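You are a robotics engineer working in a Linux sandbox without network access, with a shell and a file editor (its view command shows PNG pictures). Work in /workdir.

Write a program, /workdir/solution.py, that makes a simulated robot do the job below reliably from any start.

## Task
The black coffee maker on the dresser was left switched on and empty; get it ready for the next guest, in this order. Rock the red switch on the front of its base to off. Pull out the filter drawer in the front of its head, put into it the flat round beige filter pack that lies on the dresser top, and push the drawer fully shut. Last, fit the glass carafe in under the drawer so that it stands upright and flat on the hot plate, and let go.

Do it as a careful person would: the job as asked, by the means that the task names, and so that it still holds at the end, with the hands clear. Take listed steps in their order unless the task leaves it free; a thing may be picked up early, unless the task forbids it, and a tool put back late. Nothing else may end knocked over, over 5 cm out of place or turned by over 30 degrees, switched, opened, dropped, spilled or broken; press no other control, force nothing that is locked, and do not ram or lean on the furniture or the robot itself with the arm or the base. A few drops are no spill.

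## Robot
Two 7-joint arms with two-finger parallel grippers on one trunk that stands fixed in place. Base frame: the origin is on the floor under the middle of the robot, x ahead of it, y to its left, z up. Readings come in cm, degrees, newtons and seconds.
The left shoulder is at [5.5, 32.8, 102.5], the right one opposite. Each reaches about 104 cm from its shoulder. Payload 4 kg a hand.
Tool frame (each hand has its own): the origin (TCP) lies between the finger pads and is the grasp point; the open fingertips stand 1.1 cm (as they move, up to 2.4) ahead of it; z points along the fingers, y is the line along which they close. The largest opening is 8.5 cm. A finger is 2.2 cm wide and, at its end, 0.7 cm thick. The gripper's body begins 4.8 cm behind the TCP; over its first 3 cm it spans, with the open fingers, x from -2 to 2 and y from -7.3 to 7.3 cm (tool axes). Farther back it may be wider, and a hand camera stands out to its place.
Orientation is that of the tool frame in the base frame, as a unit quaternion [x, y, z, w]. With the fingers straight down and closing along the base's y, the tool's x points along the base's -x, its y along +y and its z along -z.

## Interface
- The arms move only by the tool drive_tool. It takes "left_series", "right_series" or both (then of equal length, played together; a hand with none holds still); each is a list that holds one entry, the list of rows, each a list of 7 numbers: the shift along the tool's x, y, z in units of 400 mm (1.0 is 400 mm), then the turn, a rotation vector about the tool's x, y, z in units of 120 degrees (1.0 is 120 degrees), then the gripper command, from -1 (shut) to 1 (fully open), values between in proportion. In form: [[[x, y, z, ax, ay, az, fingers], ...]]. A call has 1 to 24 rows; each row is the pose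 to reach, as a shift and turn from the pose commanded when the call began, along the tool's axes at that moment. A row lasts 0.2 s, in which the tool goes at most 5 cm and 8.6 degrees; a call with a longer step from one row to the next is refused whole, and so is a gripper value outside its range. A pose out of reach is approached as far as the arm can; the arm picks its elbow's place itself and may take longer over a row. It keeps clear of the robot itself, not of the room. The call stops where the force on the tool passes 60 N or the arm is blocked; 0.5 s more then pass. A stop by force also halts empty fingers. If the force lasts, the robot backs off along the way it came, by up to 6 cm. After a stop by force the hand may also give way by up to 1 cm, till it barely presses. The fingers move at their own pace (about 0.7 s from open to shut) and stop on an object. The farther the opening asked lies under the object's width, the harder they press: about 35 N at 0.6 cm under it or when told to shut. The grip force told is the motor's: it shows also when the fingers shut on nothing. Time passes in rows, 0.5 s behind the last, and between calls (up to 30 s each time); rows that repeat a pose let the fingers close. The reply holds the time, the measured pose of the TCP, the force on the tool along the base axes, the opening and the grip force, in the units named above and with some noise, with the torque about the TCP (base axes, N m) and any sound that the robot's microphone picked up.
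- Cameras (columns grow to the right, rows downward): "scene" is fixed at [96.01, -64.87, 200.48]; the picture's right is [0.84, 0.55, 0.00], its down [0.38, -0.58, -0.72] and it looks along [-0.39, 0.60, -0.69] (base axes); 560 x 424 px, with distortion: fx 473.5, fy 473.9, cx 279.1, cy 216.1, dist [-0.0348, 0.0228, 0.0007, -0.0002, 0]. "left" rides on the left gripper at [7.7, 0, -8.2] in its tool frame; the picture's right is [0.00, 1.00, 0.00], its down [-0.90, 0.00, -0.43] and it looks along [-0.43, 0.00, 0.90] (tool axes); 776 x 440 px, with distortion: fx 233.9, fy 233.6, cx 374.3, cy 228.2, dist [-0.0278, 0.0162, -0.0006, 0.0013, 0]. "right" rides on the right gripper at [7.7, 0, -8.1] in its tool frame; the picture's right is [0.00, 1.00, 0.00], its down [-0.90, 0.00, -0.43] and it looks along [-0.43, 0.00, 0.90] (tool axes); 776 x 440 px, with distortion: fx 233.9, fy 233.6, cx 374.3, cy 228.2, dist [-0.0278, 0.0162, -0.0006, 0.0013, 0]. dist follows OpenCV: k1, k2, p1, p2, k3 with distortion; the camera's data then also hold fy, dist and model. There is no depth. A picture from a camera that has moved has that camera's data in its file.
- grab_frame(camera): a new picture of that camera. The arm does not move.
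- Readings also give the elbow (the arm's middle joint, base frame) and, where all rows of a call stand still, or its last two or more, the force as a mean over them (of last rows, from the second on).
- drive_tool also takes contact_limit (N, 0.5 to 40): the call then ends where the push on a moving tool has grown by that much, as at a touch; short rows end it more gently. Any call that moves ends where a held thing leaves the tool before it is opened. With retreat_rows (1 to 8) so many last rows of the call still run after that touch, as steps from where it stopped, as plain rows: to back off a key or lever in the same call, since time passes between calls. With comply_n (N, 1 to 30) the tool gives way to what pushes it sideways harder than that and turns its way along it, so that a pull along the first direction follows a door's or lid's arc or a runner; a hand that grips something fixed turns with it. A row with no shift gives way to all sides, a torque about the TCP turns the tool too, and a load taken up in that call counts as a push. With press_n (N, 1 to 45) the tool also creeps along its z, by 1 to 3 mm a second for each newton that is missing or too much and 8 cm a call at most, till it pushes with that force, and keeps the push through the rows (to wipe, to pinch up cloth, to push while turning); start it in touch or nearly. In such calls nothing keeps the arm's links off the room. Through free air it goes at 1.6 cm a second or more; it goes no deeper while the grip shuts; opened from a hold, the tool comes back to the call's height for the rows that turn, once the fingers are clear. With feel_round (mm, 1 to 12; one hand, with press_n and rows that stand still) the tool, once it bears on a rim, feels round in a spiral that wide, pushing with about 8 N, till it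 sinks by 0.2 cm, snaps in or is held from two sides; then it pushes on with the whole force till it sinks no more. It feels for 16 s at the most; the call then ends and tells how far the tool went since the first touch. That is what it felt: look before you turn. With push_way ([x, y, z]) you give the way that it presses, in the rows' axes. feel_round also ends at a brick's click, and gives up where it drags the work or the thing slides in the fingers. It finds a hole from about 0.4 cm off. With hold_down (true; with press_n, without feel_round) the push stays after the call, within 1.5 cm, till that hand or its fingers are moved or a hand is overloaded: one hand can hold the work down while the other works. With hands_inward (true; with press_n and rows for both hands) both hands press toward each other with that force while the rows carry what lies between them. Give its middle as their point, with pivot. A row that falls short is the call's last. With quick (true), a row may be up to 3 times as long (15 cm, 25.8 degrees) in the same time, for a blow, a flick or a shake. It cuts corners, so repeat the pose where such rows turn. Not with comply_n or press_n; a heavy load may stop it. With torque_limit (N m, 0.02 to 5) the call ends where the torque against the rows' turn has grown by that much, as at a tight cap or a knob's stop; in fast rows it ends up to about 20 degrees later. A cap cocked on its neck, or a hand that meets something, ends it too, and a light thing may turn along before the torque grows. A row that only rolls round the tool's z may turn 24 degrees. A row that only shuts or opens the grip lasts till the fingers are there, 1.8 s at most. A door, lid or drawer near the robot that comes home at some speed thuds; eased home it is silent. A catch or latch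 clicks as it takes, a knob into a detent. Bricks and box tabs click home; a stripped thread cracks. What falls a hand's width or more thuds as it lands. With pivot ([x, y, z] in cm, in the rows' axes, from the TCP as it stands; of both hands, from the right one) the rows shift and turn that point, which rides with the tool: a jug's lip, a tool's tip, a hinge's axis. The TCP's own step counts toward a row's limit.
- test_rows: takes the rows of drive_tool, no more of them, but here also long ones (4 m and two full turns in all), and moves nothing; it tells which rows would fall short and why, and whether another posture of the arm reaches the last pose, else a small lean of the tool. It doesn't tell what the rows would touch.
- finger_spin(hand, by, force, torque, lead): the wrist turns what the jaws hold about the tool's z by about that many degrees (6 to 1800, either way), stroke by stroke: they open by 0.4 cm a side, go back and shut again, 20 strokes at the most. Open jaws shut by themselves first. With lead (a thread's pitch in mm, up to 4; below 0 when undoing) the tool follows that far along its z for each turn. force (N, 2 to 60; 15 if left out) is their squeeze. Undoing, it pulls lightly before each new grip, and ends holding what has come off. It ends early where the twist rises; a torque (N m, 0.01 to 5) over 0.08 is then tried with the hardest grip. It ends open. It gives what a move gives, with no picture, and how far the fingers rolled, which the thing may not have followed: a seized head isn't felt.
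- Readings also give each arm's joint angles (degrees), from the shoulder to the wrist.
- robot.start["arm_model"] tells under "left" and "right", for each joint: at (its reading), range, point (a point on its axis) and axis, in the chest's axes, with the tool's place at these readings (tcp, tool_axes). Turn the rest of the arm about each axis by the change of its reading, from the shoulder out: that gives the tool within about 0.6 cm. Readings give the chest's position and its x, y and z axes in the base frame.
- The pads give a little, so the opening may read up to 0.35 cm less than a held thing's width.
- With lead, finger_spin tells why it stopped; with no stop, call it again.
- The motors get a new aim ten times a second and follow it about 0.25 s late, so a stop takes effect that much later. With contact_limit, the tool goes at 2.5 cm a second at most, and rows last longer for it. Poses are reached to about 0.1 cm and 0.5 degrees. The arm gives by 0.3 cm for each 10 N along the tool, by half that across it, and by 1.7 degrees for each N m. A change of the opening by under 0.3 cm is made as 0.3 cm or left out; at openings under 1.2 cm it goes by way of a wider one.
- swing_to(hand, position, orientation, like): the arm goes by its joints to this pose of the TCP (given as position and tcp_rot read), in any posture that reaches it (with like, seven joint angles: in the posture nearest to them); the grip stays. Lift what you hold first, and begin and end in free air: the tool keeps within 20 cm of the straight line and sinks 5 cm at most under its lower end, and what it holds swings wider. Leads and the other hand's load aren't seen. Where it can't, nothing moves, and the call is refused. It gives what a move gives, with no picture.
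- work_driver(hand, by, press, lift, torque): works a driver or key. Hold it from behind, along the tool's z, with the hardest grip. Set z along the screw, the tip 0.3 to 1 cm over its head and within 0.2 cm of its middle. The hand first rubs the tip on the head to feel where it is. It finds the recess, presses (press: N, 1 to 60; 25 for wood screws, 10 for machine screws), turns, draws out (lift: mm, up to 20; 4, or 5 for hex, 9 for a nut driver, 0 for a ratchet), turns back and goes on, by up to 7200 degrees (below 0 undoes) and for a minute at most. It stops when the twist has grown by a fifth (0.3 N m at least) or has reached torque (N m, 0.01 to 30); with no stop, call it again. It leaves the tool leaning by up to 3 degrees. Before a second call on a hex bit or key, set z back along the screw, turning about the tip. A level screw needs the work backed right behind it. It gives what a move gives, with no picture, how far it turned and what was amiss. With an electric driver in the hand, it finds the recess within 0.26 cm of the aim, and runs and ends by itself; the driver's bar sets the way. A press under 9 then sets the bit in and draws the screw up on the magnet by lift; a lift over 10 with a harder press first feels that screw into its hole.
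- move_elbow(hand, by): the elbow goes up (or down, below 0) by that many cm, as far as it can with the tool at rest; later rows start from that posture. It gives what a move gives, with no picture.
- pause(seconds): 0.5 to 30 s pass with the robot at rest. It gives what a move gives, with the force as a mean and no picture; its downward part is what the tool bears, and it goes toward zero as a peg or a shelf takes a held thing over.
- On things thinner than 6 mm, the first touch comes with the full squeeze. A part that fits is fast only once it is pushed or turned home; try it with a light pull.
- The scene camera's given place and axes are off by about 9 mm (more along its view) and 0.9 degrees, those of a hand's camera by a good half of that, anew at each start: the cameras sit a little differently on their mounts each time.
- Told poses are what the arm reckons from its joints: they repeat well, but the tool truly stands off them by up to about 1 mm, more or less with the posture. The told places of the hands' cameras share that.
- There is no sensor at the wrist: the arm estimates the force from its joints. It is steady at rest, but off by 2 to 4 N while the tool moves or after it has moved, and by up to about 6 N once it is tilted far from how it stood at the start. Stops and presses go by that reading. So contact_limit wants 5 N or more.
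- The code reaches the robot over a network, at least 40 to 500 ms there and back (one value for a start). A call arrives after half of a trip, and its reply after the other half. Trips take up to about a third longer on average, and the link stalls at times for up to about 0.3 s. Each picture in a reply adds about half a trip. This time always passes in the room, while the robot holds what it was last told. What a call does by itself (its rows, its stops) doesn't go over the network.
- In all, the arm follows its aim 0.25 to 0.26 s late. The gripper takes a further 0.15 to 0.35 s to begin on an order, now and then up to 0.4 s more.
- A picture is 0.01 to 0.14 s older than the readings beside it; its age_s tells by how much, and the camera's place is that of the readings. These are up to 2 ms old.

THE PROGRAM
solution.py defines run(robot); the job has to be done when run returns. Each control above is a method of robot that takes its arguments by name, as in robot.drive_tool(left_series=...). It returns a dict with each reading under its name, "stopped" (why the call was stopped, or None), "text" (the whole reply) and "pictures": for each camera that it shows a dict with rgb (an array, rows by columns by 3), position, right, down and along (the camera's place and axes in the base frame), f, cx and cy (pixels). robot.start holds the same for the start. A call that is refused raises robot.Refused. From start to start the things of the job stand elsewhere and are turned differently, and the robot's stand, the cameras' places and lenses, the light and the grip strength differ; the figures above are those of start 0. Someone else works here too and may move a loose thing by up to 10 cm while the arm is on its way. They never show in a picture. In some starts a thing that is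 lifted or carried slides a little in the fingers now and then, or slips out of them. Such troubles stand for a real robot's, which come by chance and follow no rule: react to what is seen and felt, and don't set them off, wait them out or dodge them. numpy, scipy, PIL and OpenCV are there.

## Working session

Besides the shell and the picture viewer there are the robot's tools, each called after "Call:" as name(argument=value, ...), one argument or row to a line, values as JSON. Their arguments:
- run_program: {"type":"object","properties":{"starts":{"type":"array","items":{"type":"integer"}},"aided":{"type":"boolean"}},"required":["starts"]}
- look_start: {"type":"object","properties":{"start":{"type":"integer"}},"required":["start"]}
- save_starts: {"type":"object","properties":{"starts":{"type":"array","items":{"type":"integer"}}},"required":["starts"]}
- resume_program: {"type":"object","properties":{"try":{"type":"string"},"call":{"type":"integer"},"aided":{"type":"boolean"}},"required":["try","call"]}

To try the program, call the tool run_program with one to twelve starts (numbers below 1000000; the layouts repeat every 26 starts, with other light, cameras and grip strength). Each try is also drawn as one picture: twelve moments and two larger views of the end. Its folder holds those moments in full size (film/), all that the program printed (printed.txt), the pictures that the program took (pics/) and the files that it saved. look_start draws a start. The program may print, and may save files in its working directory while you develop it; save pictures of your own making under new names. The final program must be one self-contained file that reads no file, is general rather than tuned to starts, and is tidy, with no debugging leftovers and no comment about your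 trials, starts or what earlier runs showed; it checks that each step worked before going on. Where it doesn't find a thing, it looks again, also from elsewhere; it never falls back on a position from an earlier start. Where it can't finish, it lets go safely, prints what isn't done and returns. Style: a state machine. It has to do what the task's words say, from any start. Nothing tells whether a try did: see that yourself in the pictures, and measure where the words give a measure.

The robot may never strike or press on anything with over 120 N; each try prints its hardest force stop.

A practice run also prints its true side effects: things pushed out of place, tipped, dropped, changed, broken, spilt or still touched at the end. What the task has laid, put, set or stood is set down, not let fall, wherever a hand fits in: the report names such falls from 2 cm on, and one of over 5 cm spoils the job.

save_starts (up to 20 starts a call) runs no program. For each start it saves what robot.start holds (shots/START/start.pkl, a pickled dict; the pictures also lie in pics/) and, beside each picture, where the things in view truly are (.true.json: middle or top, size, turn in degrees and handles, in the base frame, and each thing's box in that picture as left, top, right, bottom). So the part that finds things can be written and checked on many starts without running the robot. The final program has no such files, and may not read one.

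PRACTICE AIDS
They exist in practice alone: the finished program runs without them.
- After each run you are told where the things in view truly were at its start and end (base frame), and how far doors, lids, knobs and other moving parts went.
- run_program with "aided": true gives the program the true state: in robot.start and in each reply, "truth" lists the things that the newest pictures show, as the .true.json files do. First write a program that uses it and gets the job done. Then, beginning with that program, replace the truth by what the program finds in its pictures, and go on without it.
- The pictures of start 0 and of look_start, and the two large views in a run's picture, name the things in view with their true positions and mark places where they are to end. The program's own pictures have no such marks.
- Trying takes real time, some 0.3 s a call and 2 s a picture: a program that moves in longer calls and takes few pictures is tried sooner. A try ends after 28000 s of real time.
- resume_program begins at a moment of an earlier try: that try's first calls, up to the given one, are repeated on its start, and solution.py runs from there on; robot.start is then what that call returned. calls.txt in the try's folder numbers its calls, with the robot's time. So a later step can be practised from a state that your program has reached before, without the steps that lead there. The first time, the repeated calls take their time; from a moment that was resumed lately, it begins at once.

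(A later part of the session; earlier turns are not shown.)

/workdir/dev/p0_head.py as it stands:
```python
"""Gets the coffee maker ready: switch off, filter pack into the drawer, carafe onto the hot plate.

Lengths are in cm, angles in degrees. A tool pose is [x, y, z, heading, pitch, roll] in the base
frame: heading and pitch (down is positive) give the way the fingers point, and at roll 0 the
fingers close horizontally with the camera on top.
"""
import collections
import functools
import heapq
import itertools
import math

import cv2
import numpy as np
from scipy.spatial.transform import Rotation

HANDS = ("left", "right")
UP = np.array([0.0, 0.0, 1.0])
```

```bash
cd /workdir && ls dev && cat dev/build.sh && wc -l dev/p*.py && grep -m1 "left the tool" -B17 runs/030_start49/log.txt | cut -c1-260; grep pinch runs/030_*/log.txt | cut -c1-220 | head -40
```

```text
ba.pkl
ba.py
ba2.py
base.py
brief.py
build.sh
cache.py
cam.py
e1.py
e10.py
e2.py
e3.py
e4.py
e5.py
e6.py
e7.py
e8.py
e9.py
f005.npy
fake.py
g1.py
g2.py
kin.py
lab.py
log.py
log2.py
p0_head.py
p1_core.py
p2_shapes.py
p3a_view.py
p3b_models.py
p3c_sight.py
p4_job.py
post.py
probe.py
relook.py
replay.py
sheet.py
show.py
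showt.py
stats.py
stub.py
t1.py
t2.py
t3.py
t4.py
t5.py
t6.py
t7.py
t8.py
tr.py
zoom.py
#!/bin/sh
cd /workdir/dev
P="p0_head.py p1_core.py p2_shapes.py p3a_view.py p3b_models.py p3c_sight.py p4_job.py"
case "$1" in
dev) cat $P log.py probe.py log2.py > ../solution.py;;
final) cat $P > ../solution.py;;
esac
cd .. && python -m py_compile solution.py && echo built
   19 dev/p0_head.py
  369 dev/p1_core.py
   68 dev/p2_shapes.py
  214 dev/p3a_view.py
   60 dev/p3b_models.py
  295 dev/p3c_sight.py
  676 dev/p4_job.py
   15 dev/post.py
   22 dev/probe.py
 1738 total
TRUTH close_in maker [ 77.5  11.4 115. ] 0.0 0 sw -12.0 dr 10.0 pack [-11.8   9.7   0. ] 0 car [-18.35 -35.86   0.  ] -127.0 0
   ERR M [ 0.06 -0.02  0.03  0.45] P [ 0.02  0.01  0.03]
l 101.0 travel<close_in        [58.81, 22.28, 124.93, -9.58, 29.77, -0.03] F[2.4, 0.5, 1.9] g8.51/0 q[-61, 33, -116, 102, 80, 56, -62] e[16, 53, 138] 
l 102.3 travel<close_in        [60.15, 22.02, 119.84, -9.69, 29.76, -0.14] F[2.0, 0.4, 1.0] g8.51/0 q[-58, 33, -108, 108, 87, 50, -71] e[17, 53, 138] 
LOOK 14 close_in       l 0.5s q m0.76 c0.20 p1.05 g39.02 seen mp lamp False out 10.00 M[77.68 11.36 115.03  0.00] P[-11.94  9.73 -0.00]
TRUTH close_in maker [ 77.5  11.4 115. ] 0.0 0 sw -12.0 dr 10.0 pack [-11.8   9.7   0. ] 0 car [-18.35 -35.86   0.  ] -127.0 0
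   ERR M [ 0.18 -0.04  0.03  0.00] P [ 0.04 -0.00  0.03]
l 104.3 close_in<take_pack     [62.34, 21.66, 118.53, -9.51, 29.92, -0.11] F[1.1, -0.1, 1.5] g8.51/0 q[-53, 34, -102, 107, 90, 49, -72] e[19, 52, 137] 
LOOK 15 close_in       l 0.7s q m0.76 c0.19 p1.05 g47.86 seen mp lamp False out 10.00 M[77.71 11.34 115.03 -0.10] P[-12.02  9.74 -0.00]
TRUTH close_in maker [ 77.5  11.4 115. ] 0.0 0 sw -12.0 dr 10.0 pack [-11.8   9.7   0. ] 0 car [-18.35 -35.86   0.  ] -127.0 0
   ERR M [ 0.21 -0.06  0.03 -0.10] P [ 0.01 -0.00  0.03]
l 106.6 take_pack<load_pack    [64.74, 21.25, 118.33, -9.51, 29.92, -0.11] F[0.7, 1.5, -0.2] g8.51/0 q[-48, 36, -97, 104, 91, 49, -71] e[21, 52, 137] 
l 108.3 feel<take_pack         [65.24, 21.2, 117.35, -9.51, 29.92, -0.11] F[1.5, 0.6, 0.6] g8.51/0 q[-47, 36, -96, 104, 93, 48, -73] e[22, 52, 137] 
l 111.0 feel<take_pack         [65.23, 21.21, 116.49, -9.56, 29.51, -0.0] F[1.8, 0.7, 1.6] g8.51/0 q[-47, 36, -94, 106, 95, 47, -76] e[22, 52, 137] stopped in row 10 (left hand): the force on the tool changed by as much as was asked; the commanded pose now lie
l 112.1 take_pack<load_pack    [65.23, 21.19, 116.71, -9.53, 30.17, -0.13] F[2.2, 1.0, -0.1] g8.51/0 q[-47, 36, -95, 105, 94, 48, -74] e[22, 52, 137] 
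l 114.0 grip<pinch             [65.23, 21.19, 116.71, -9.53, 30.17, -0.13] F[2.2, 0.9, -0.1] g7.71/0 q[-47, 36, -95, 105, 94, 48, -74] e[22, 52, 137] 
l 115.2 grip<pinch             [65.23, 21.2, 116.72, -9.53, 30.17, -0.13] F[2.2, 1.1, 0.3] g7.42/0 q[-47, 36, -95, 105, 94, 48, -74] e[22, 52, 137] 
l 117.5 grip<pinch             [65.21, 21.19, 116.75, -9.53, 30.17, -0.13] F[2.1, 0.0, 0.2] g7.23/4 q[-47, 36, -95, 104, 93, 48, -74] e[22, 51, 137] stopped in row 3 (left hand): the held thing left the tool; the commanded pose is now the measured one
runs/030_start27/log.txt:l  99.9 grip<pinch             [65.11, 10.55, 116.7, -20.54, 30.02, -0.2] F[1.9, -1.9, 5.7] g7.72/0 q[-34, 39, -92, 100, 94, 48, -70] e[27, 48, 135] 
runs/030_start27/log.txt:l 101.1 grip<pinch             [65.11, 10.55, 116.71, -20.54, 30.02, -0.2] F[1.8, -2.0, 5.6] g7.45/0 q[-34, 39, -92, 100, 94, 48, -70] e[27, 48, 135] 
runs/030_start27/log.txt:l 102.3 grip<pinch             [65.09, 10.55, 116.74, -20.54, 30.02, -0.2] F[1.6, -1.9, 6.2] g7.34/6 q[-34, 39, -92, 100, 94, 48, -70] e[27, 48, 135] 
runs/030_start27/log.txt:l 103.5 grip<pinch             [65.09, 10.55, 116.73, -20.47, 30.01, -0.26] F[2.1, -1.8, 5.8] g7.68/0 q[-34, 39, -92, 100, 94, 48, -70] e[27, 48, 135] 
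runs/030_start27/log.txt:l 105.1 grip<pinch             [65.1, 10.51, 116.77, -20.59, 29.93, -0.36] F[1.6, -2.0, 6.4] g7.31/15 q[-34, 39, -92, 100, 94, 48, -70] e[27, 48, 135] 
runs/030_start27/log.txt:l 107.0 grip<pinch             [65.09, 10.52, 116.77, -20.59, 29.93, -0.36] F[2.2, -1.8, 8.3] g7.28/22 q[-34, 39, -92, 100, 94, 48, -70] e[27, 48, 135] 
runs/030_start30/log.txt:l 111.8 grip<pinch             [55.42, 14.72, 116.75, -20.13, 30.06, 0.08] F[-0.9, 0.6, -0.5] g7.73/0 q[-51, 38, -112, 116, 93, 53, -76] e[21, 54, 136] 
runs/030_start30/log.txt:l 113.1 grip<pinch             [55.41, 14.72, 116.75, -20.13, 30.06, 0.08] F[-1.0, 0.6, -0.4] g7.39/0 q[-51, 38, -112, 116, 93, 53, -76] e[21, 54, 136] 
runs/030_start30/log.txt:l 115.2 grip<pinch             [55.37, 14.69, 116.81, -20.0, 29.98, 0.21] F[-0.8, 0.8, 2.0] g7.00/15 q[-51, 38, -112, 116, 93, 53, -76] e[21, 54, 136] 
runs/030_start30/log.txt:l 116.5 grip<pinch             [55.37, 14.7, 116.71, -20.0, 29.98, 0.21] F[-0.9, 0.3, 0.0] g7.48/0 q[-51, 38, -112, 116, 93, 53, -76] e[21, 54, 136] 
runs/030_start30/log.txt:l 118.9 grip<pinch             [55.41, 14.68, 116.79, -20.12, 29.91, 0.11] F[-0.9, 0.9, 2.9] g6.92/26 q[-52, 38, -112, 116, 93, 52, -76] e[21, 54, 136] 
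runs/030_start38/log.txt:l 117.3 grip<pinch             [59.25, 22.53, 116.65, -10.58, 29.81, 0.04] F[1.4, 1.5, -2.7] g7.72/0 q[-58, 37, -108, 114, 94, 51, -76] e[18, 55, 136] 
runs/030_start38/log.txt:l 118.7 grip<pinch             [59.25, 22.53, 116.65, -10.5, 29.87, -0.03] F[1.5, 1.5, -2.7] g7.41/0 q[-58, 37, -108, 114, 94, 51, -76] e[18, 55, 136] 
runs/030_start38/log.txt:l 120.7 grip<pinch             [59.21, 22.52, 116.72, -10.5, 29.87, -0.03] F[1.5, 1.3, -2.3] g6.91/0 q[-58, 37, -108, 114, 94, 51, -76] e[18, 55, 136] 
runs/030_start38/log.txt:l 122.5 grip<pinch             [59.21, 22.52, 116.72, -10.39, 29.87, 0.08] F[1.2, 1.5, -1.8] g7.01/11 q[-58, 37, -108, 114, 94, 51, -76] e[18, 55, 136] 
runs/030_start38/log.txt:l 124.2 grip<pinch             [59.18, 22.57, 116.61, -10.5, 29.87, -0.03] F[1.6, 1.4, -0.8] g7.41/0 q[-58, 37, -108, 114, 94, 51, -76] e[18, 55, 136] 
runs/030_start38/log.txt:l 126.5 grip<pinch             [59.13, 22.54, 116.71, -10.5, 29.87, -0.03] F[0.7, 0.1, 1.5] g6.91/22 q[-58, 37, -108, 114, 94, 51, -76] e[18, 55, 136] 
runs/030_start41/log.txt:l 115.3 grip<pinch             [66.78, 12.16, 116.67, -20.18, 29.76, 0.2] F[-2.2, -1.6, 0.2] g7.72/0 q[-35, 38, -88, 99, 92, 43, -67] e[26, 48, 136] 
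runs/030_start41/log.txt:l 116.7 grip<pinch             [66.78, 12.16, 116.68, -20.18, 29.76, 0.2] F[-2.4, -1.6, 0.3] g7.40/0 q[-35, 38, -89, 99, 92, 43, -67] e[26, 48, 136] 
runs/030_start41/log.txt:l 118.1 grip<pinch             [66.76, 12.13, 116.71, -20.28, 29.8, 0.08] F[-2.1, -1.8, 0.5] g7.20/2 q[-35, 38, -89, 99, 92, 43, -67] e[26, 48, 136] 
runs/030_start41/log.txt:l 119.5 grip<pinch             [66.76, 12.13, 116.71, -20.28, 29.8, 0.08] F[-2.0, -1.6, 0.1] g7.56/0 q[-35, 38, -89, 99, 92, 43, -67] e[26, 48, 136] 
runs/030_start41/log.txt:l 121.2 grip<pinch             [66.74, 12.1, 116.77, -19.8, 29.8, 0.04] F[-1.6, -1.4, 0.1] g7.13/14 q[-35, 38, -88, 99, 92, 43, -68] e[26, 48, 136] 
runs/030_start41/log.txt:l 123.0 grip<pinch             [66.72, 12.08, 116.78, -19.8, 29.8, 0.04] F[-1.4, -1.3, -0.1] g7.07/23 q[-35, 38, -88, 99, 92, 43, -68] e[26, 48, 136] 
runs/030_start45/log.txt:l  99.9 grip<pinch             [62.77, 5.92, 116.68, -30.1, 29.87, 0.03] F[-0.5, 0.6, 2.0] g7.70/0 q[-33, 37, -90, 101, 89, 38, -63] e[26, 48, 136] 
runs/030_start45/log.txt:l 101.0 grip<pinch             [62.77, 5.92, 116.68, -30.1, 29.87, 0.03] F[-0.4, 0.6, 2.0] g7.45/0 q[-33, 37, -90, 101, 89, 38, -63] e[26, 48, 136] 
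runs/030_start45/log.txt:l 102.2 grip<pinch             [62.75, 5.9, 116.72, -30.1, 29.87, 0.03] F[-0.5, 0.7, 3.3] g7.16/1 q[-33, 37, -90, 101, 89, 38, -63] e[26, 48, 136] 
runs/030_start45/log.txt:l 103.8 grip<pinch             [62.75, 5.92, 116.76, -30.1, 29.87, 0.03] F[-0.4, 1.0, 2.8] g7.06/6 q[-33, 37, -90, 101, 89, 38, -62] e[26, 48, 136] 
runs/030_start45/log.txt:l 104.9 grip<pinch             [62.75, 5.92, 116.75, -30.1, 29.87, 0.03] F[-0.5, 0.9, 2.1] g7.42/0 q[-33, 37, -90, 101, 89, 38, -62] e[26, 48, 136] 
runs/030_start45/log.txt:l 106.3 grip<pinch             [62.73, 5.92, 116.79, -30.19, 29.98, 0.06] F[-0.7, 0.8, 4.0] g7.06/10 q[-33, 37, -90, 101, 88, 38, -62] e[26, 48, 136] 
runs/030_start45/log.txt:l 107.7 grip<pinch             [62.72, 5.93, 116.79, -30.24, 29.94, -0.11] F[-0.8, 1.1, 4.3] g6.98/15 q[-33, 37, -90, 101, 89, 38, -62] e[26, 48, 136] 
runs/030_start47/log.txt:l 113.0 grip<pinch             [60.18, 18.3, 116.72, -10.14, 30.11, -0.21] F[1.1, 1.1, -2.0] g7.72/0 q[-46, 38, -105, 111, 96, 58, -80] e[22, 52, 136] 
runs/030_start47/log.txt:l 114.2 grip<pinch             [60.17, 18.3, 116.73, -10.32, 30.1, -0.26] F[1.0, 1.3, -2.0] g7.48/1 q[-46, 38, -105, 111, 96, 58, -80] e[22, 52, 136] 
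runs/030_start47/log.txt:l 115.7 grip<pinch             [60.16, 18.31, 116.75, -10.21, 30.11, -0.14] F[1.7, 1.3, -1.0] g7.39/8 q[-46, 38, -105, 111, 96, 58, -80] e[22, 52, 136] 
runs/030_start47/log.txt:l 117.4 grip<pinch             [60.16, 18.3, 116.76, -10.21, 30.11, -0.14] F[1.7, 0.9, -1.8] g7.68/0 q[-46, 38, -105, 111, 96, 58, -80] e[22, 52, 136] 
runs/030_start47/log.txt:l 119.1 grip<pinch             [60.16, 18.33, 116.78, -10.21, 30.11, -0.14] F[1.7, 0.9, -1.8] g7.37/12 q[-46, 38, -105, 111, 96, 58, -80] e[22, 52, 136] 
runs/030_start47/log.txt:l 120.6 grip<pinch             [60.15, 18.33, 116.79, -10.03, 30.12, -0.09] F[1.3, 1.0, -1.3] g7.33/22 q[-46, 38, -105, 111, 96, 58, -80] e[22, 52, 136] 
runs/030_start49/log.txt:l 114.0 grip<pinch             [65.23, 21.19, 116.71, -9.53, 30.17, -0.13] F[2.2, 0.9, -0.1] g7.71/0 q[-47, 36, -95, 105, 94, 48, -74] e[22, 52, 137] 
runs/030_start49/log.txt:l 115.2 grip<pinch             [65.23, 21.2, 116.72, -9.53, 30.17, -0.13] F[2.2, 1.1, 0.3] g7.42/0 q[-47, 36, -95, 105, 94, 48, -74] e[22, 52, 137] 
runs/030_start49/log.txt:l 117.5 grip<pinch             [65.21, 21.19, 116.75, -9.53, 30.17, -0.13] F[2.1, 0.0, 0.2] g7.23/4 q[-47, 36, -95, 104, 93, 48, -74] e[22, 51, 137] stopped in row 3 (left hand): the held thing l
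runs/030_start49/log.txt:l 118.7 grip<pinch             [65.21, 21.19, 116.74, -9.53, 30.17, -0.13] F[2.2, 0.1, 0.2] g7.55/0 q[-47, 36, -95, 104, 93, 48, -74] e[22, 51, 137] 
```

```bash
cd /workdir && cat dev/p0_head.py dev/p1_core.py
```

```text
"""Gets the coffee maker ready: switch off, filter pack into the drawer, carafe onto the hot plate.

Lengths are in cm, angles in degrees. A tool pose is [x, y, z, heading, pitch, roll] in the base
frame: heading and pitch (down is positive) give the way the fingers point, and at roll 0 the
fingers close horizontally with the camera on top.
"""
import collections
import functools
import heapq
import itertools
import math

import cv2
import numpy as np
from scipy.spatial.transform import Rotation

HANDS = ("left", "right")
UP = np.array([0.0, 0.0, 1.0])


class Setback(Exception):
    """A step did not work out, and has to be begun again from a fresh look."""


# ---------------------------------------------------------------- geometry

def wrap(angle):
    return (angle + 180.0) % 360.0 - 180.0


def bearing(vector):
    return math.degrees(math.atan2(vector[1], vector[0]))


def level(heading):
    """The horizontal unit vector of a heading."""
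    return np.array([math.cos(math.radians(heading)), math.sin(math.radians(heading)), 0.0])


def axes(poses):
    """The tool's axes, as the columns of a matrix, for one pose or several."""
    angles = np.asarray(poses, float)[..., 3:] + [0.0, 90.0, 180.0]
    return Rotation.from_euler("ZYZ", angles, degrees=True).as_matrix()


def pose_of(position, rotation):
    heading, tilt, spin = rotation.as_euler("ZYZ", degrees=True)
    return np.r_[position, heading, tilt - 90.0, wrap(spin - 180.0)]


def aim(point, angles, tool_point=(0.0, 0.0, 0.0)):
    """The pose with these angles that brings a point of the tool to a point of the room."""
    pose = np.r_[point, angles].astype(float)
    pose[:3] -= axes(pose) @ np.asarray(tool_point, float)
    return pose


def shifted(pose, shift):
    return pose + np.r_[shift, 0.0, 0.0, 0.0]


def backed(pose, distance):
    """The pose drawn back along its fingers."""
    return shifted(pose, -distance * axes(pose)[:, 2])


def between(first, last, step, turn):
    """Poses on the straight way from first (left out) to last."""
    change = last - first
    count = max(1, math.ceil(max(np.linalg.norm(change[:3]) / step, np.abs(change[3:]).sum() / turn) - 1e-6))
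    return first + np.outer(np.arange(1, count + 1) / count, change)


class Place:
    """Where an upright thing stands: the middle of its foot and the heading of its x axis."""

    def __init__(self, origin, yaw=0.0):
        self.origin, self.yaw = np.array(origin, float), float(wrap(yaw))
        self.axes = np.column_stack([level(yaw), level(yaw + 90.0), UP])

    def at(self, points):
        return np.asarray(points, float) @ self.axes.T + self.origin

    def local(self, points):
        return (np.asarray(points, float) - self.origin) @ self.axes

    def moved(self, change):
        """The place at [x, y, z, yaw] of this one's frame."""
        return Place(self.at(change[:3]), self.yaw + change[3])


class Solid:
    """An upright box at a place, grown sideways by a radius."""

    def __init__(self, place, low, high, radius=0.0):
        self.place, self.radius = place, radius
        self.middle, self.half = np.add(high, low) / 2.0, np.subtract(high, low) / 2.0

    def distance(self, points):
        out = np.abs(self.place.local(points) - self.middle) - self.half
        side = np.hypot(np.maximum(out[..., 0], 0.0), np.maximum(out[..., 1], 0.0)) - self.radius
        side += np.minimum(np.maximum(out[..., 0], out[..., 1]), 0.0)
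        rise = out[..., 2]
        return np.hypot(np.maximum(side, 0.0), np.maximum(rise, 0.0)) + np.minimum(np.maximum(side, rise), 0.0)

    def hides(self, points, eye):
        """Which of the points it hides from the eye."""
        start, half = self.place.local(eye) - self.middle, self.half + [0.9 * self.radius, 0.9 * self.radius, 0.0]
        way = self.place.local(points) - self.middle - start + 1e-9
        walls = np.stack([(-half - start) / way, (half - start) / way])
        enters, leaves = walls.min(0).max(-1), walls.max(0).min(-1)
        return (enters < leaves) & (enters < 1.0) & (leaves > 0.0)


class Balls:
    """An obstacle made of balls, each a row [x, y, z, radius]."""

    def __init__(self, balls):
        self.balls = np.asarray(balls, float)

    def distance(self, points):
        centres = self.balls[:, :3]
        squares = np.sum(points ** 2, -1)[..., None] - 2.0 * points @ centres.T + np.sum(centres ** 2, -1)
        return (np.sqrt(np.maximum(squares, 0.0)) - self.balls[:, 3]).min(-1)


# ---------------------------------------------------------------- the arms

FULL_GAP = 8.5
FINGER_HALF_WIDTH = 1.1
TOUCH_SQUEEZE, SAFE_SQUEEZE = 1.5, 16.0
LINK_RADIUS = 5.8
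TRAVEL_MARGIN = 2.0
REST_JOINTS = [-91.0, 35.0, -156.0, 75.0, 60.0, 82.0, -29.0]
PIECE_LENGTH, PIECE_TURN, ELBOW_DRIFT = 10.0, 10.0, 4.0
NO_LOAD = np.zeros((0, 4))


def finger_tip(gap):
    """How far the fingertips stand ahead of the TCP; they move on an arc."""
    return 1.1 + 5.7 * (math.sqrt(1.0 - (0.643 - (FULL_GAP - gap) / 11.4) ** 2) - 0.766)


def hand_balls(gap):
    """Balls in the tool frame that cover the hand with its camera and last link, and those of the fingers."""
    tip, half = finger_tip(gap), gap / 2.0
    palm = [(0, 0, -6.3, 2.4), (0, 0, -10.5, 3.9), (0, 0, -14, 4.0), (0, 0, -18, 4.2), (0, 0, -22, 4.2),
            (0, 0, -26.5, 4.8), (-3.8, 0, -9.6, 2.1), (-3.8, 0, -11.2, 2.1), (8.2, 0, -9.2, 2.8), (5.2, 0, -10.6, 1.6)]
    fingers = []
    for side in (-1, 1):
        palm += [(0, side * (half + 1.5), tip - 5.2, 1.6), (0, side * (half + 7.4) / 2, (tip - 13.5) / 2, 1.7),
                 (0, side * 5.7, -8.3, 1.7), (0, side * 2, -8.3, 2.7), (6.2, side * 2, -16.5, 3.3)]
        fingers += [(x, side * (half + 0.5), tip - back, 0.7) for x in (-0.45, 0.45) for back in (0.7, 2.0, 3.3)]
    return np.array(palm, float), np.array(fingers, float)


class Arm:
    """One arm: its readings, what it reaches, how clear it stays, and its moves."""

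    def __init__(self, robot, name):
        self.robot, self.name = robot, name
        self.side = 1.0 if name == "left" else -1.0
        model = robot.start["arm_model"][name]
        joints = np.array(model["point"])
        self.shoulder = np.array(robot.start["chest position"]) + joints[1] @ np.array(robot.start["chest axes"])
        self.upper = np.linalg.norm(joints[3] - joints[1])
        self.fore = np.linalg.norm(joints[5] - joints[3])
        self.hand = np.linalg.norm(np.array(model["tcp"]) - joints[5])
        self.opening = FULL_GAP
        self.load = NO_LOAD
        self.read(robot.start)
        self.told = self.position, self.rotation

    def read(self, reply):
        self.position = np.array(reply[self.name + "_position"], float)
        self.rotation = Rotation.from_quat(reply[self.name + "_tcp_rot"])
        self.force = np.array(reply[self.name + "_wrist_force"], float)
        self.gap = float(reply[self.name + "_finger_gap"])
        self.squeeze = float(reply[self.name + "_gripper_force"])
        self.elbow = np.array(reply[self.name + "_elbow"], float)
        self.joints = np.array(reply[self.name + "_joint angles"], float)

    @property
    def pose(self):
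        """The pose that the arm is told to hold."""
        return pose_of(*self.told)

    @property
    def gripping(self):
        return self.squeeze > TOUCH_SQUEEZE and self.gap > 0.4

    def at(self, points):
        """Where points of the tool frame are in the room."""
        return np.asarray(points, float) @ self.rotation.as_matrix().T + self.position

    def local(self, points):
        return (points - self.position) @ self.rotation.as_matrix()

    def body(self):
        """The arm as it stands, as an obstacle for the other one."""
        wrist = self.at([0.0, 0.0, -self.hand])
        links = [a + (b - a) * share for a, b in ((self.shoulder, self.elbow), (self.elbow, wrist))
                 for share in (0.2, 0.4, 0.6, 0.8, 1.0)]
        hand = [(0, 0, -22), (3, 0, -15), (5, 0, -8), (0, 3, -6), (0, -3, -6), (0, 2, -1), (0, -2, -1)]
        return Balls([(*centre, 6.5) for centre in links + list(self.at(hand))])

    def posture(self, poses):
        """The wrist and the elbow at these poses, and the reach that is to spare.

        The elbow is kept up and outward: were it to pass over the shoulder, the first joint would wind up.
        """
        fingers = axes(poses)[:, :, 2]
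        wrist = poses[:, :3] - self.hand * fingers
        span = np.linalg.norm(wrist - self.shoulder, axis=1)
        way = (wrist - self.shoulder) / span[:, None]
        ahead = (poses[:, :3] - self.shoulder) * [1.0, 1.0, 0.0]
        ahead /= np.linalg.norm(ahead, axis=1)[:, None]
        aside = UP + 0.8 * self.side * np.cross(UP, ahead)
        aside -= np.sum(aside * way, 1)[:, None] * way
        along = np.minimum((self.upper ** 2 - self.fore ** 2 + span ** 2) / (2.0 * span), self.upper)
        aside *= (np.sqrt(self.upper ** 2 - along ** 2) / np.linalg.norm(aside, axis=1))[:, None]
        elbow = self.shoulder + along[:, None] * way + aside
        bend = np.degrees(np.arccos(np.clip(np.sum((wrist - elbow) * fingers, 1) / self.fore, -1.0, 1.0)))
        wound = np.arctan2(elbow[:, 1] - self.shoulder[1], elbow[:, 0] - self.shoulder[0])
        spare = [self.upper + self.fore - 0.5 - span, span - 35.0, (112.0 - bend) / 4.0,
                 np.sum((wrist - self.shoulder) * ahead, 1) - 7.0, 40.0 - np.abs(np.degrees(wound)) / 4.0]
        return wrist, elbow, np.min(spare, axis=0)

    def distances(self, poses, solids, gap=None, touch=(), load=None):
        """For each pose, the distance to each solid and, last, the reach that is to spare.

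        The solids in touch may be met by the fingers and their load, but not by the rest of the hand.
        """
        poses = np.atleast_2d(poses)
        palm, fingers = hand_balls(self.gap if gap is None else gap)
        balls = np.vstack([palm, fingers, self.load if load is None else load])
        wrist, elbow, spare = self.posture(poses)
        links = [wrist + (elbow - wrist) * share for share in (0.0, 0.25, 0.5, 0.75, 1.0)]
        links += [elbow + (self.shoulder - elbow) * share for share in (0.2, 0.4, 0.6)]
        hand = poses[:, None, :3] + np.einsum("nij,kj->nki", axes(poses), balls[:, :3])
        centres = np.concatenate([np.stack(links, 1), hand], axis=1)
        radii, rest = np.r_[np.full(len(links), LINK_RADIUS), balls[:, 3]], len(links) + len(palm)
        return np.column_stack([(solid.distance(centres) - radii).min(1) for solid in solids]
                               + [(solid.distance(centres[:, :rest]) - radii[:rest]).min(1) for solid in touch]
                               + [np.where(spare < 0.0, spare - 5.0, 99.0)])

    def clearance(self, poses, solids, **shape):
        """The least distance to the solids on the straight ways through these poses; below zero if out of reach."""
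        poses = np.atleast_2d(poses)
        steps = [poses[0]] + [between(a, b, 1.5, 5.0) for a, b in zip(poses, poses[1:])]
        return self.distances(np.vstack(steps), solids, **shape).min()

    def route(self, goal, solids, flat=False, allowed=None):
        """Waypoints to the goal that keep clear of the solids, found on a small roadmap.

        A flat way keeps the height and the lean of its ends; allowed sorts out other waypoints.
        """
        start, rng = self.pose, np.random.default_rng(0)
        line = start + rng.uniform(0.0, 1.0, (700, 1)) * (goal - start)
        spread = rng.normal(0.0, 1.0, (700, 6)) * rng.uniform(0.3, 1.6, (700, 1))
        exits = [shifted(end, up * UP - back * level(end[3] + aside)) for end in (start, goal)
                 for back, aside, up in ((0, 0, 4), (0, 0, 10), (5, 0, 0), (12, 0, 0), (5, 0, 4), (10, 0, 8),
                                         (16, 0, 12), (6, 70, 2), (6, -70, 2)) if not (flat and up)]
        spots = np.vstack([exits, line + spread * ([8, 8, 0, 18, 0, 0] if flat else [9, 9, 7, 15, 8, 0])])
        if allowed:
            spots = spots[allowed(spots)]
        nodes = np.vstack([start, goal, spots[self.distances(spots, solids).min(1) > TRAVEL_MARGIN][:110]])
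        for gain in (0.25, 0.06):
            way = self.shortest_way(nodes, solids, gain)
            if way:
                return way
        raise Setback("the %s hand has no free way" % self.name)

    def shortest_way(self, nodes, solids, gain):
        """From the first node to the second. Where an end is close to a solid, the way has to gain on it per cm."""
        room = self.distances(nodes, solids) - 0.2
        scaled = nodes * [1, 1, 1, 0.25, 0.25, 0.15]
        length = np.linalg.norm(scaled[:, None] - scaled[None], axis=2) + 3.0
        queue, came_from = [(0.0, 0.0, 0, 0)], {}
        while queue and 1 not in came_from:
            _, cost, node, parent = heapq.heappop(queue)
            if node in came_from:
                continue
            steps = between(nodes[parent], nodes[node], 1.2, 4.0)
            needed = np.min([room[end] + gain * np.linalg.norm(steps[:, :3] - nodes[end, :3], axis=1)[:, None]
                             for end in (parent, node)], axis=0)
            if node and np.any(self.distances(steps, solids) < np.minimum(needed, TRAVEL_MARGIN - 0.2)):
                continue
            came_from[node] = parent
            for other in set(range(len(nodes))) - set(came_from):
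                total = cost + length[node, other]
                heapq.heappush(queue, (total + (other != 1) * length[other, 1], total, other, node))
        way = [1] if 1 in came_from else []
        while way and came_from[way[-1]]:
            way.append(came_from[way[-1]])
        return [nodes[node] for node in reversed(way)]

    def drive(self, steps, **options):
        """One call of drive_tool through (position, rotation) pairs; returns why it ended early, or None."""
        origin, back, grip = self.told[0], self.told[1].inv(), 2.0 * self.opening / FULL_GAP - 1.0
        rows = [[*back.apply(position - origin) / 40.0, *(back * rotation).as_rotvec(degrees=True) / 120.0, grip]
                for position, rotation in steps]
        reply = self.robot.drive_tool(**{self.name + "_series": [np.array(rows).tolist()]}, **options)
        self.read(reply)
        stopped = reply["stopped"] or ("out of reach" if "out of reach" in reply["text"] else None)
        if not stopped and np.linalg.norm(self.position - steps[-1][0]) > 1.0:
            stopped = "held back"
        self.told = (self.position, self.rotation) if stopped else steps[-1]
        return stopped

    def move(self, *goals, step=3.5, turn=8.0, **options):
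        """Goes straight from goal to goal; returns why it was stopped, or None."""
        corners = [self.pose, *goals]
        legs = [np.vstack([between(a, b, step, turn), b]) for a, b in zip(corners, corners[1:])]
        poses = np.vstack(legs)
        for first in range(0, len(poses), 24):
            part = poses[first:first + 24]
            stopped = self.drive(list(zip(part[:, :3], Rotation.from_matrix(axes(part)))), **options)
            if stopped:
                return stopped
        return None

    def go(self, *goals, **options):
        """A move that has to get there."""
        stopped = self.move(*goals, **options)
        if stopped:
            raise Setback("the %s hand did not get there: %s" % (self.name, stopped))

    def follow(self, way, **pace):
        """Goes along a route piece by piece, minding the elbow."""
        for goal in way:
            for pose in between(self.pose, goal, PIECE_LENGTH, PIECE_TURN):
                self.mind_elbow()
                self.go(pose, **pace)
        self.mind_elbow()
        self.trim()

    def bear_along(self, goal, force):
        """Goes level to the goal, bearing down on what the hand holds till the force reads so much."""
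        down = self.told[1].inv().apply(-UP).tolist()
        self.go(np.r_[goal[:2], self.pose[2], goal[3:]], step=0.5, press_n=max(float(force), 1.0), push_way=down)
        self.told = np.r_[self.told[0][:2], self.position[2]], self.told[1]

    def feel(self, *goals, step=0.3):
        """Creeps from goal to goal; tells whether it met something on the way."""
        stopped = self.move(*goals, step=step, turn=3.0, contact_limit=6.0)
        if stopped and ("reach" in stopped or "left the tool" in stopped):
            raise Setback("the %s hand did not get there: %s" % (self.name, stopped))
        return bool(stopped)

    def trim(self):
        """In free air: takes up any lasting difference between the told and the measured pose."""
        turn = math.degrees((self.told[1].inv() * self.rotation).magnitude())
        if np.linalg.norm(self.position - self.told[0]) > 0.13 or turn > 0.5:
            self.told = self.position, self.rotation

    def grip(self, opening):
        """Drives the fingers to an opening and waits for them."""
        self.opening = float(np.clip(opening, 0.0, FULL_GAP))
        self.drive([self.told] * 3)

    def pinch(self, widest, narrowest):
        """Shuts the fingers bit by bit till they touch a soft thing, then as far as it bears without a dent."""
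        for opening in np.arange(widest, narrowest, -0.32):
            self.grip(opening)
            if self.gripping:
                width = self.gap
                self.grip(width + 0.3)
                self.grip(width - 0.58)
                if self.squeeze < SAFE_SQUEEZE and self.gap > width - 0.09:
                    self.grip(width - 0.89)
                break

    def mind_elbow(self):
        """Brings the elbow back to its height when it has drifted; one that has crossed inward is raised."""
        wrist, wanted, _ = self.posture(self.pose[None])
        outward = self.side * np.cross(UP, wrist[0] - self.shoulder) @ (self.elbow - self.shoulder) > 0.0
        rise = wanted[0, 2] - self.elbow[2]
        if np.linalg.norm(wanted[0] - self.elbow) > ELBOW_DRIFT and (outward or rise > 0.0) and abs(rise) > 0.5:
            self.read(self.robot.move_elbow(hand=self.name, by=float(rise)))

    def swing(self, pose):
        """Goes by the joints to the high rest pose, into the posture with the elbow outward."""
        rotation = Rotation.from_matrix(axes(pose))
        self.read(self.robot.swing_to(hand=self.name, position=pose[:3].tolist(), like=REST_JOINTS,
                                      orientation=rotation.as_quat().tolist()))
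        self.told = pose[:3], rotation
        self.trim()
```

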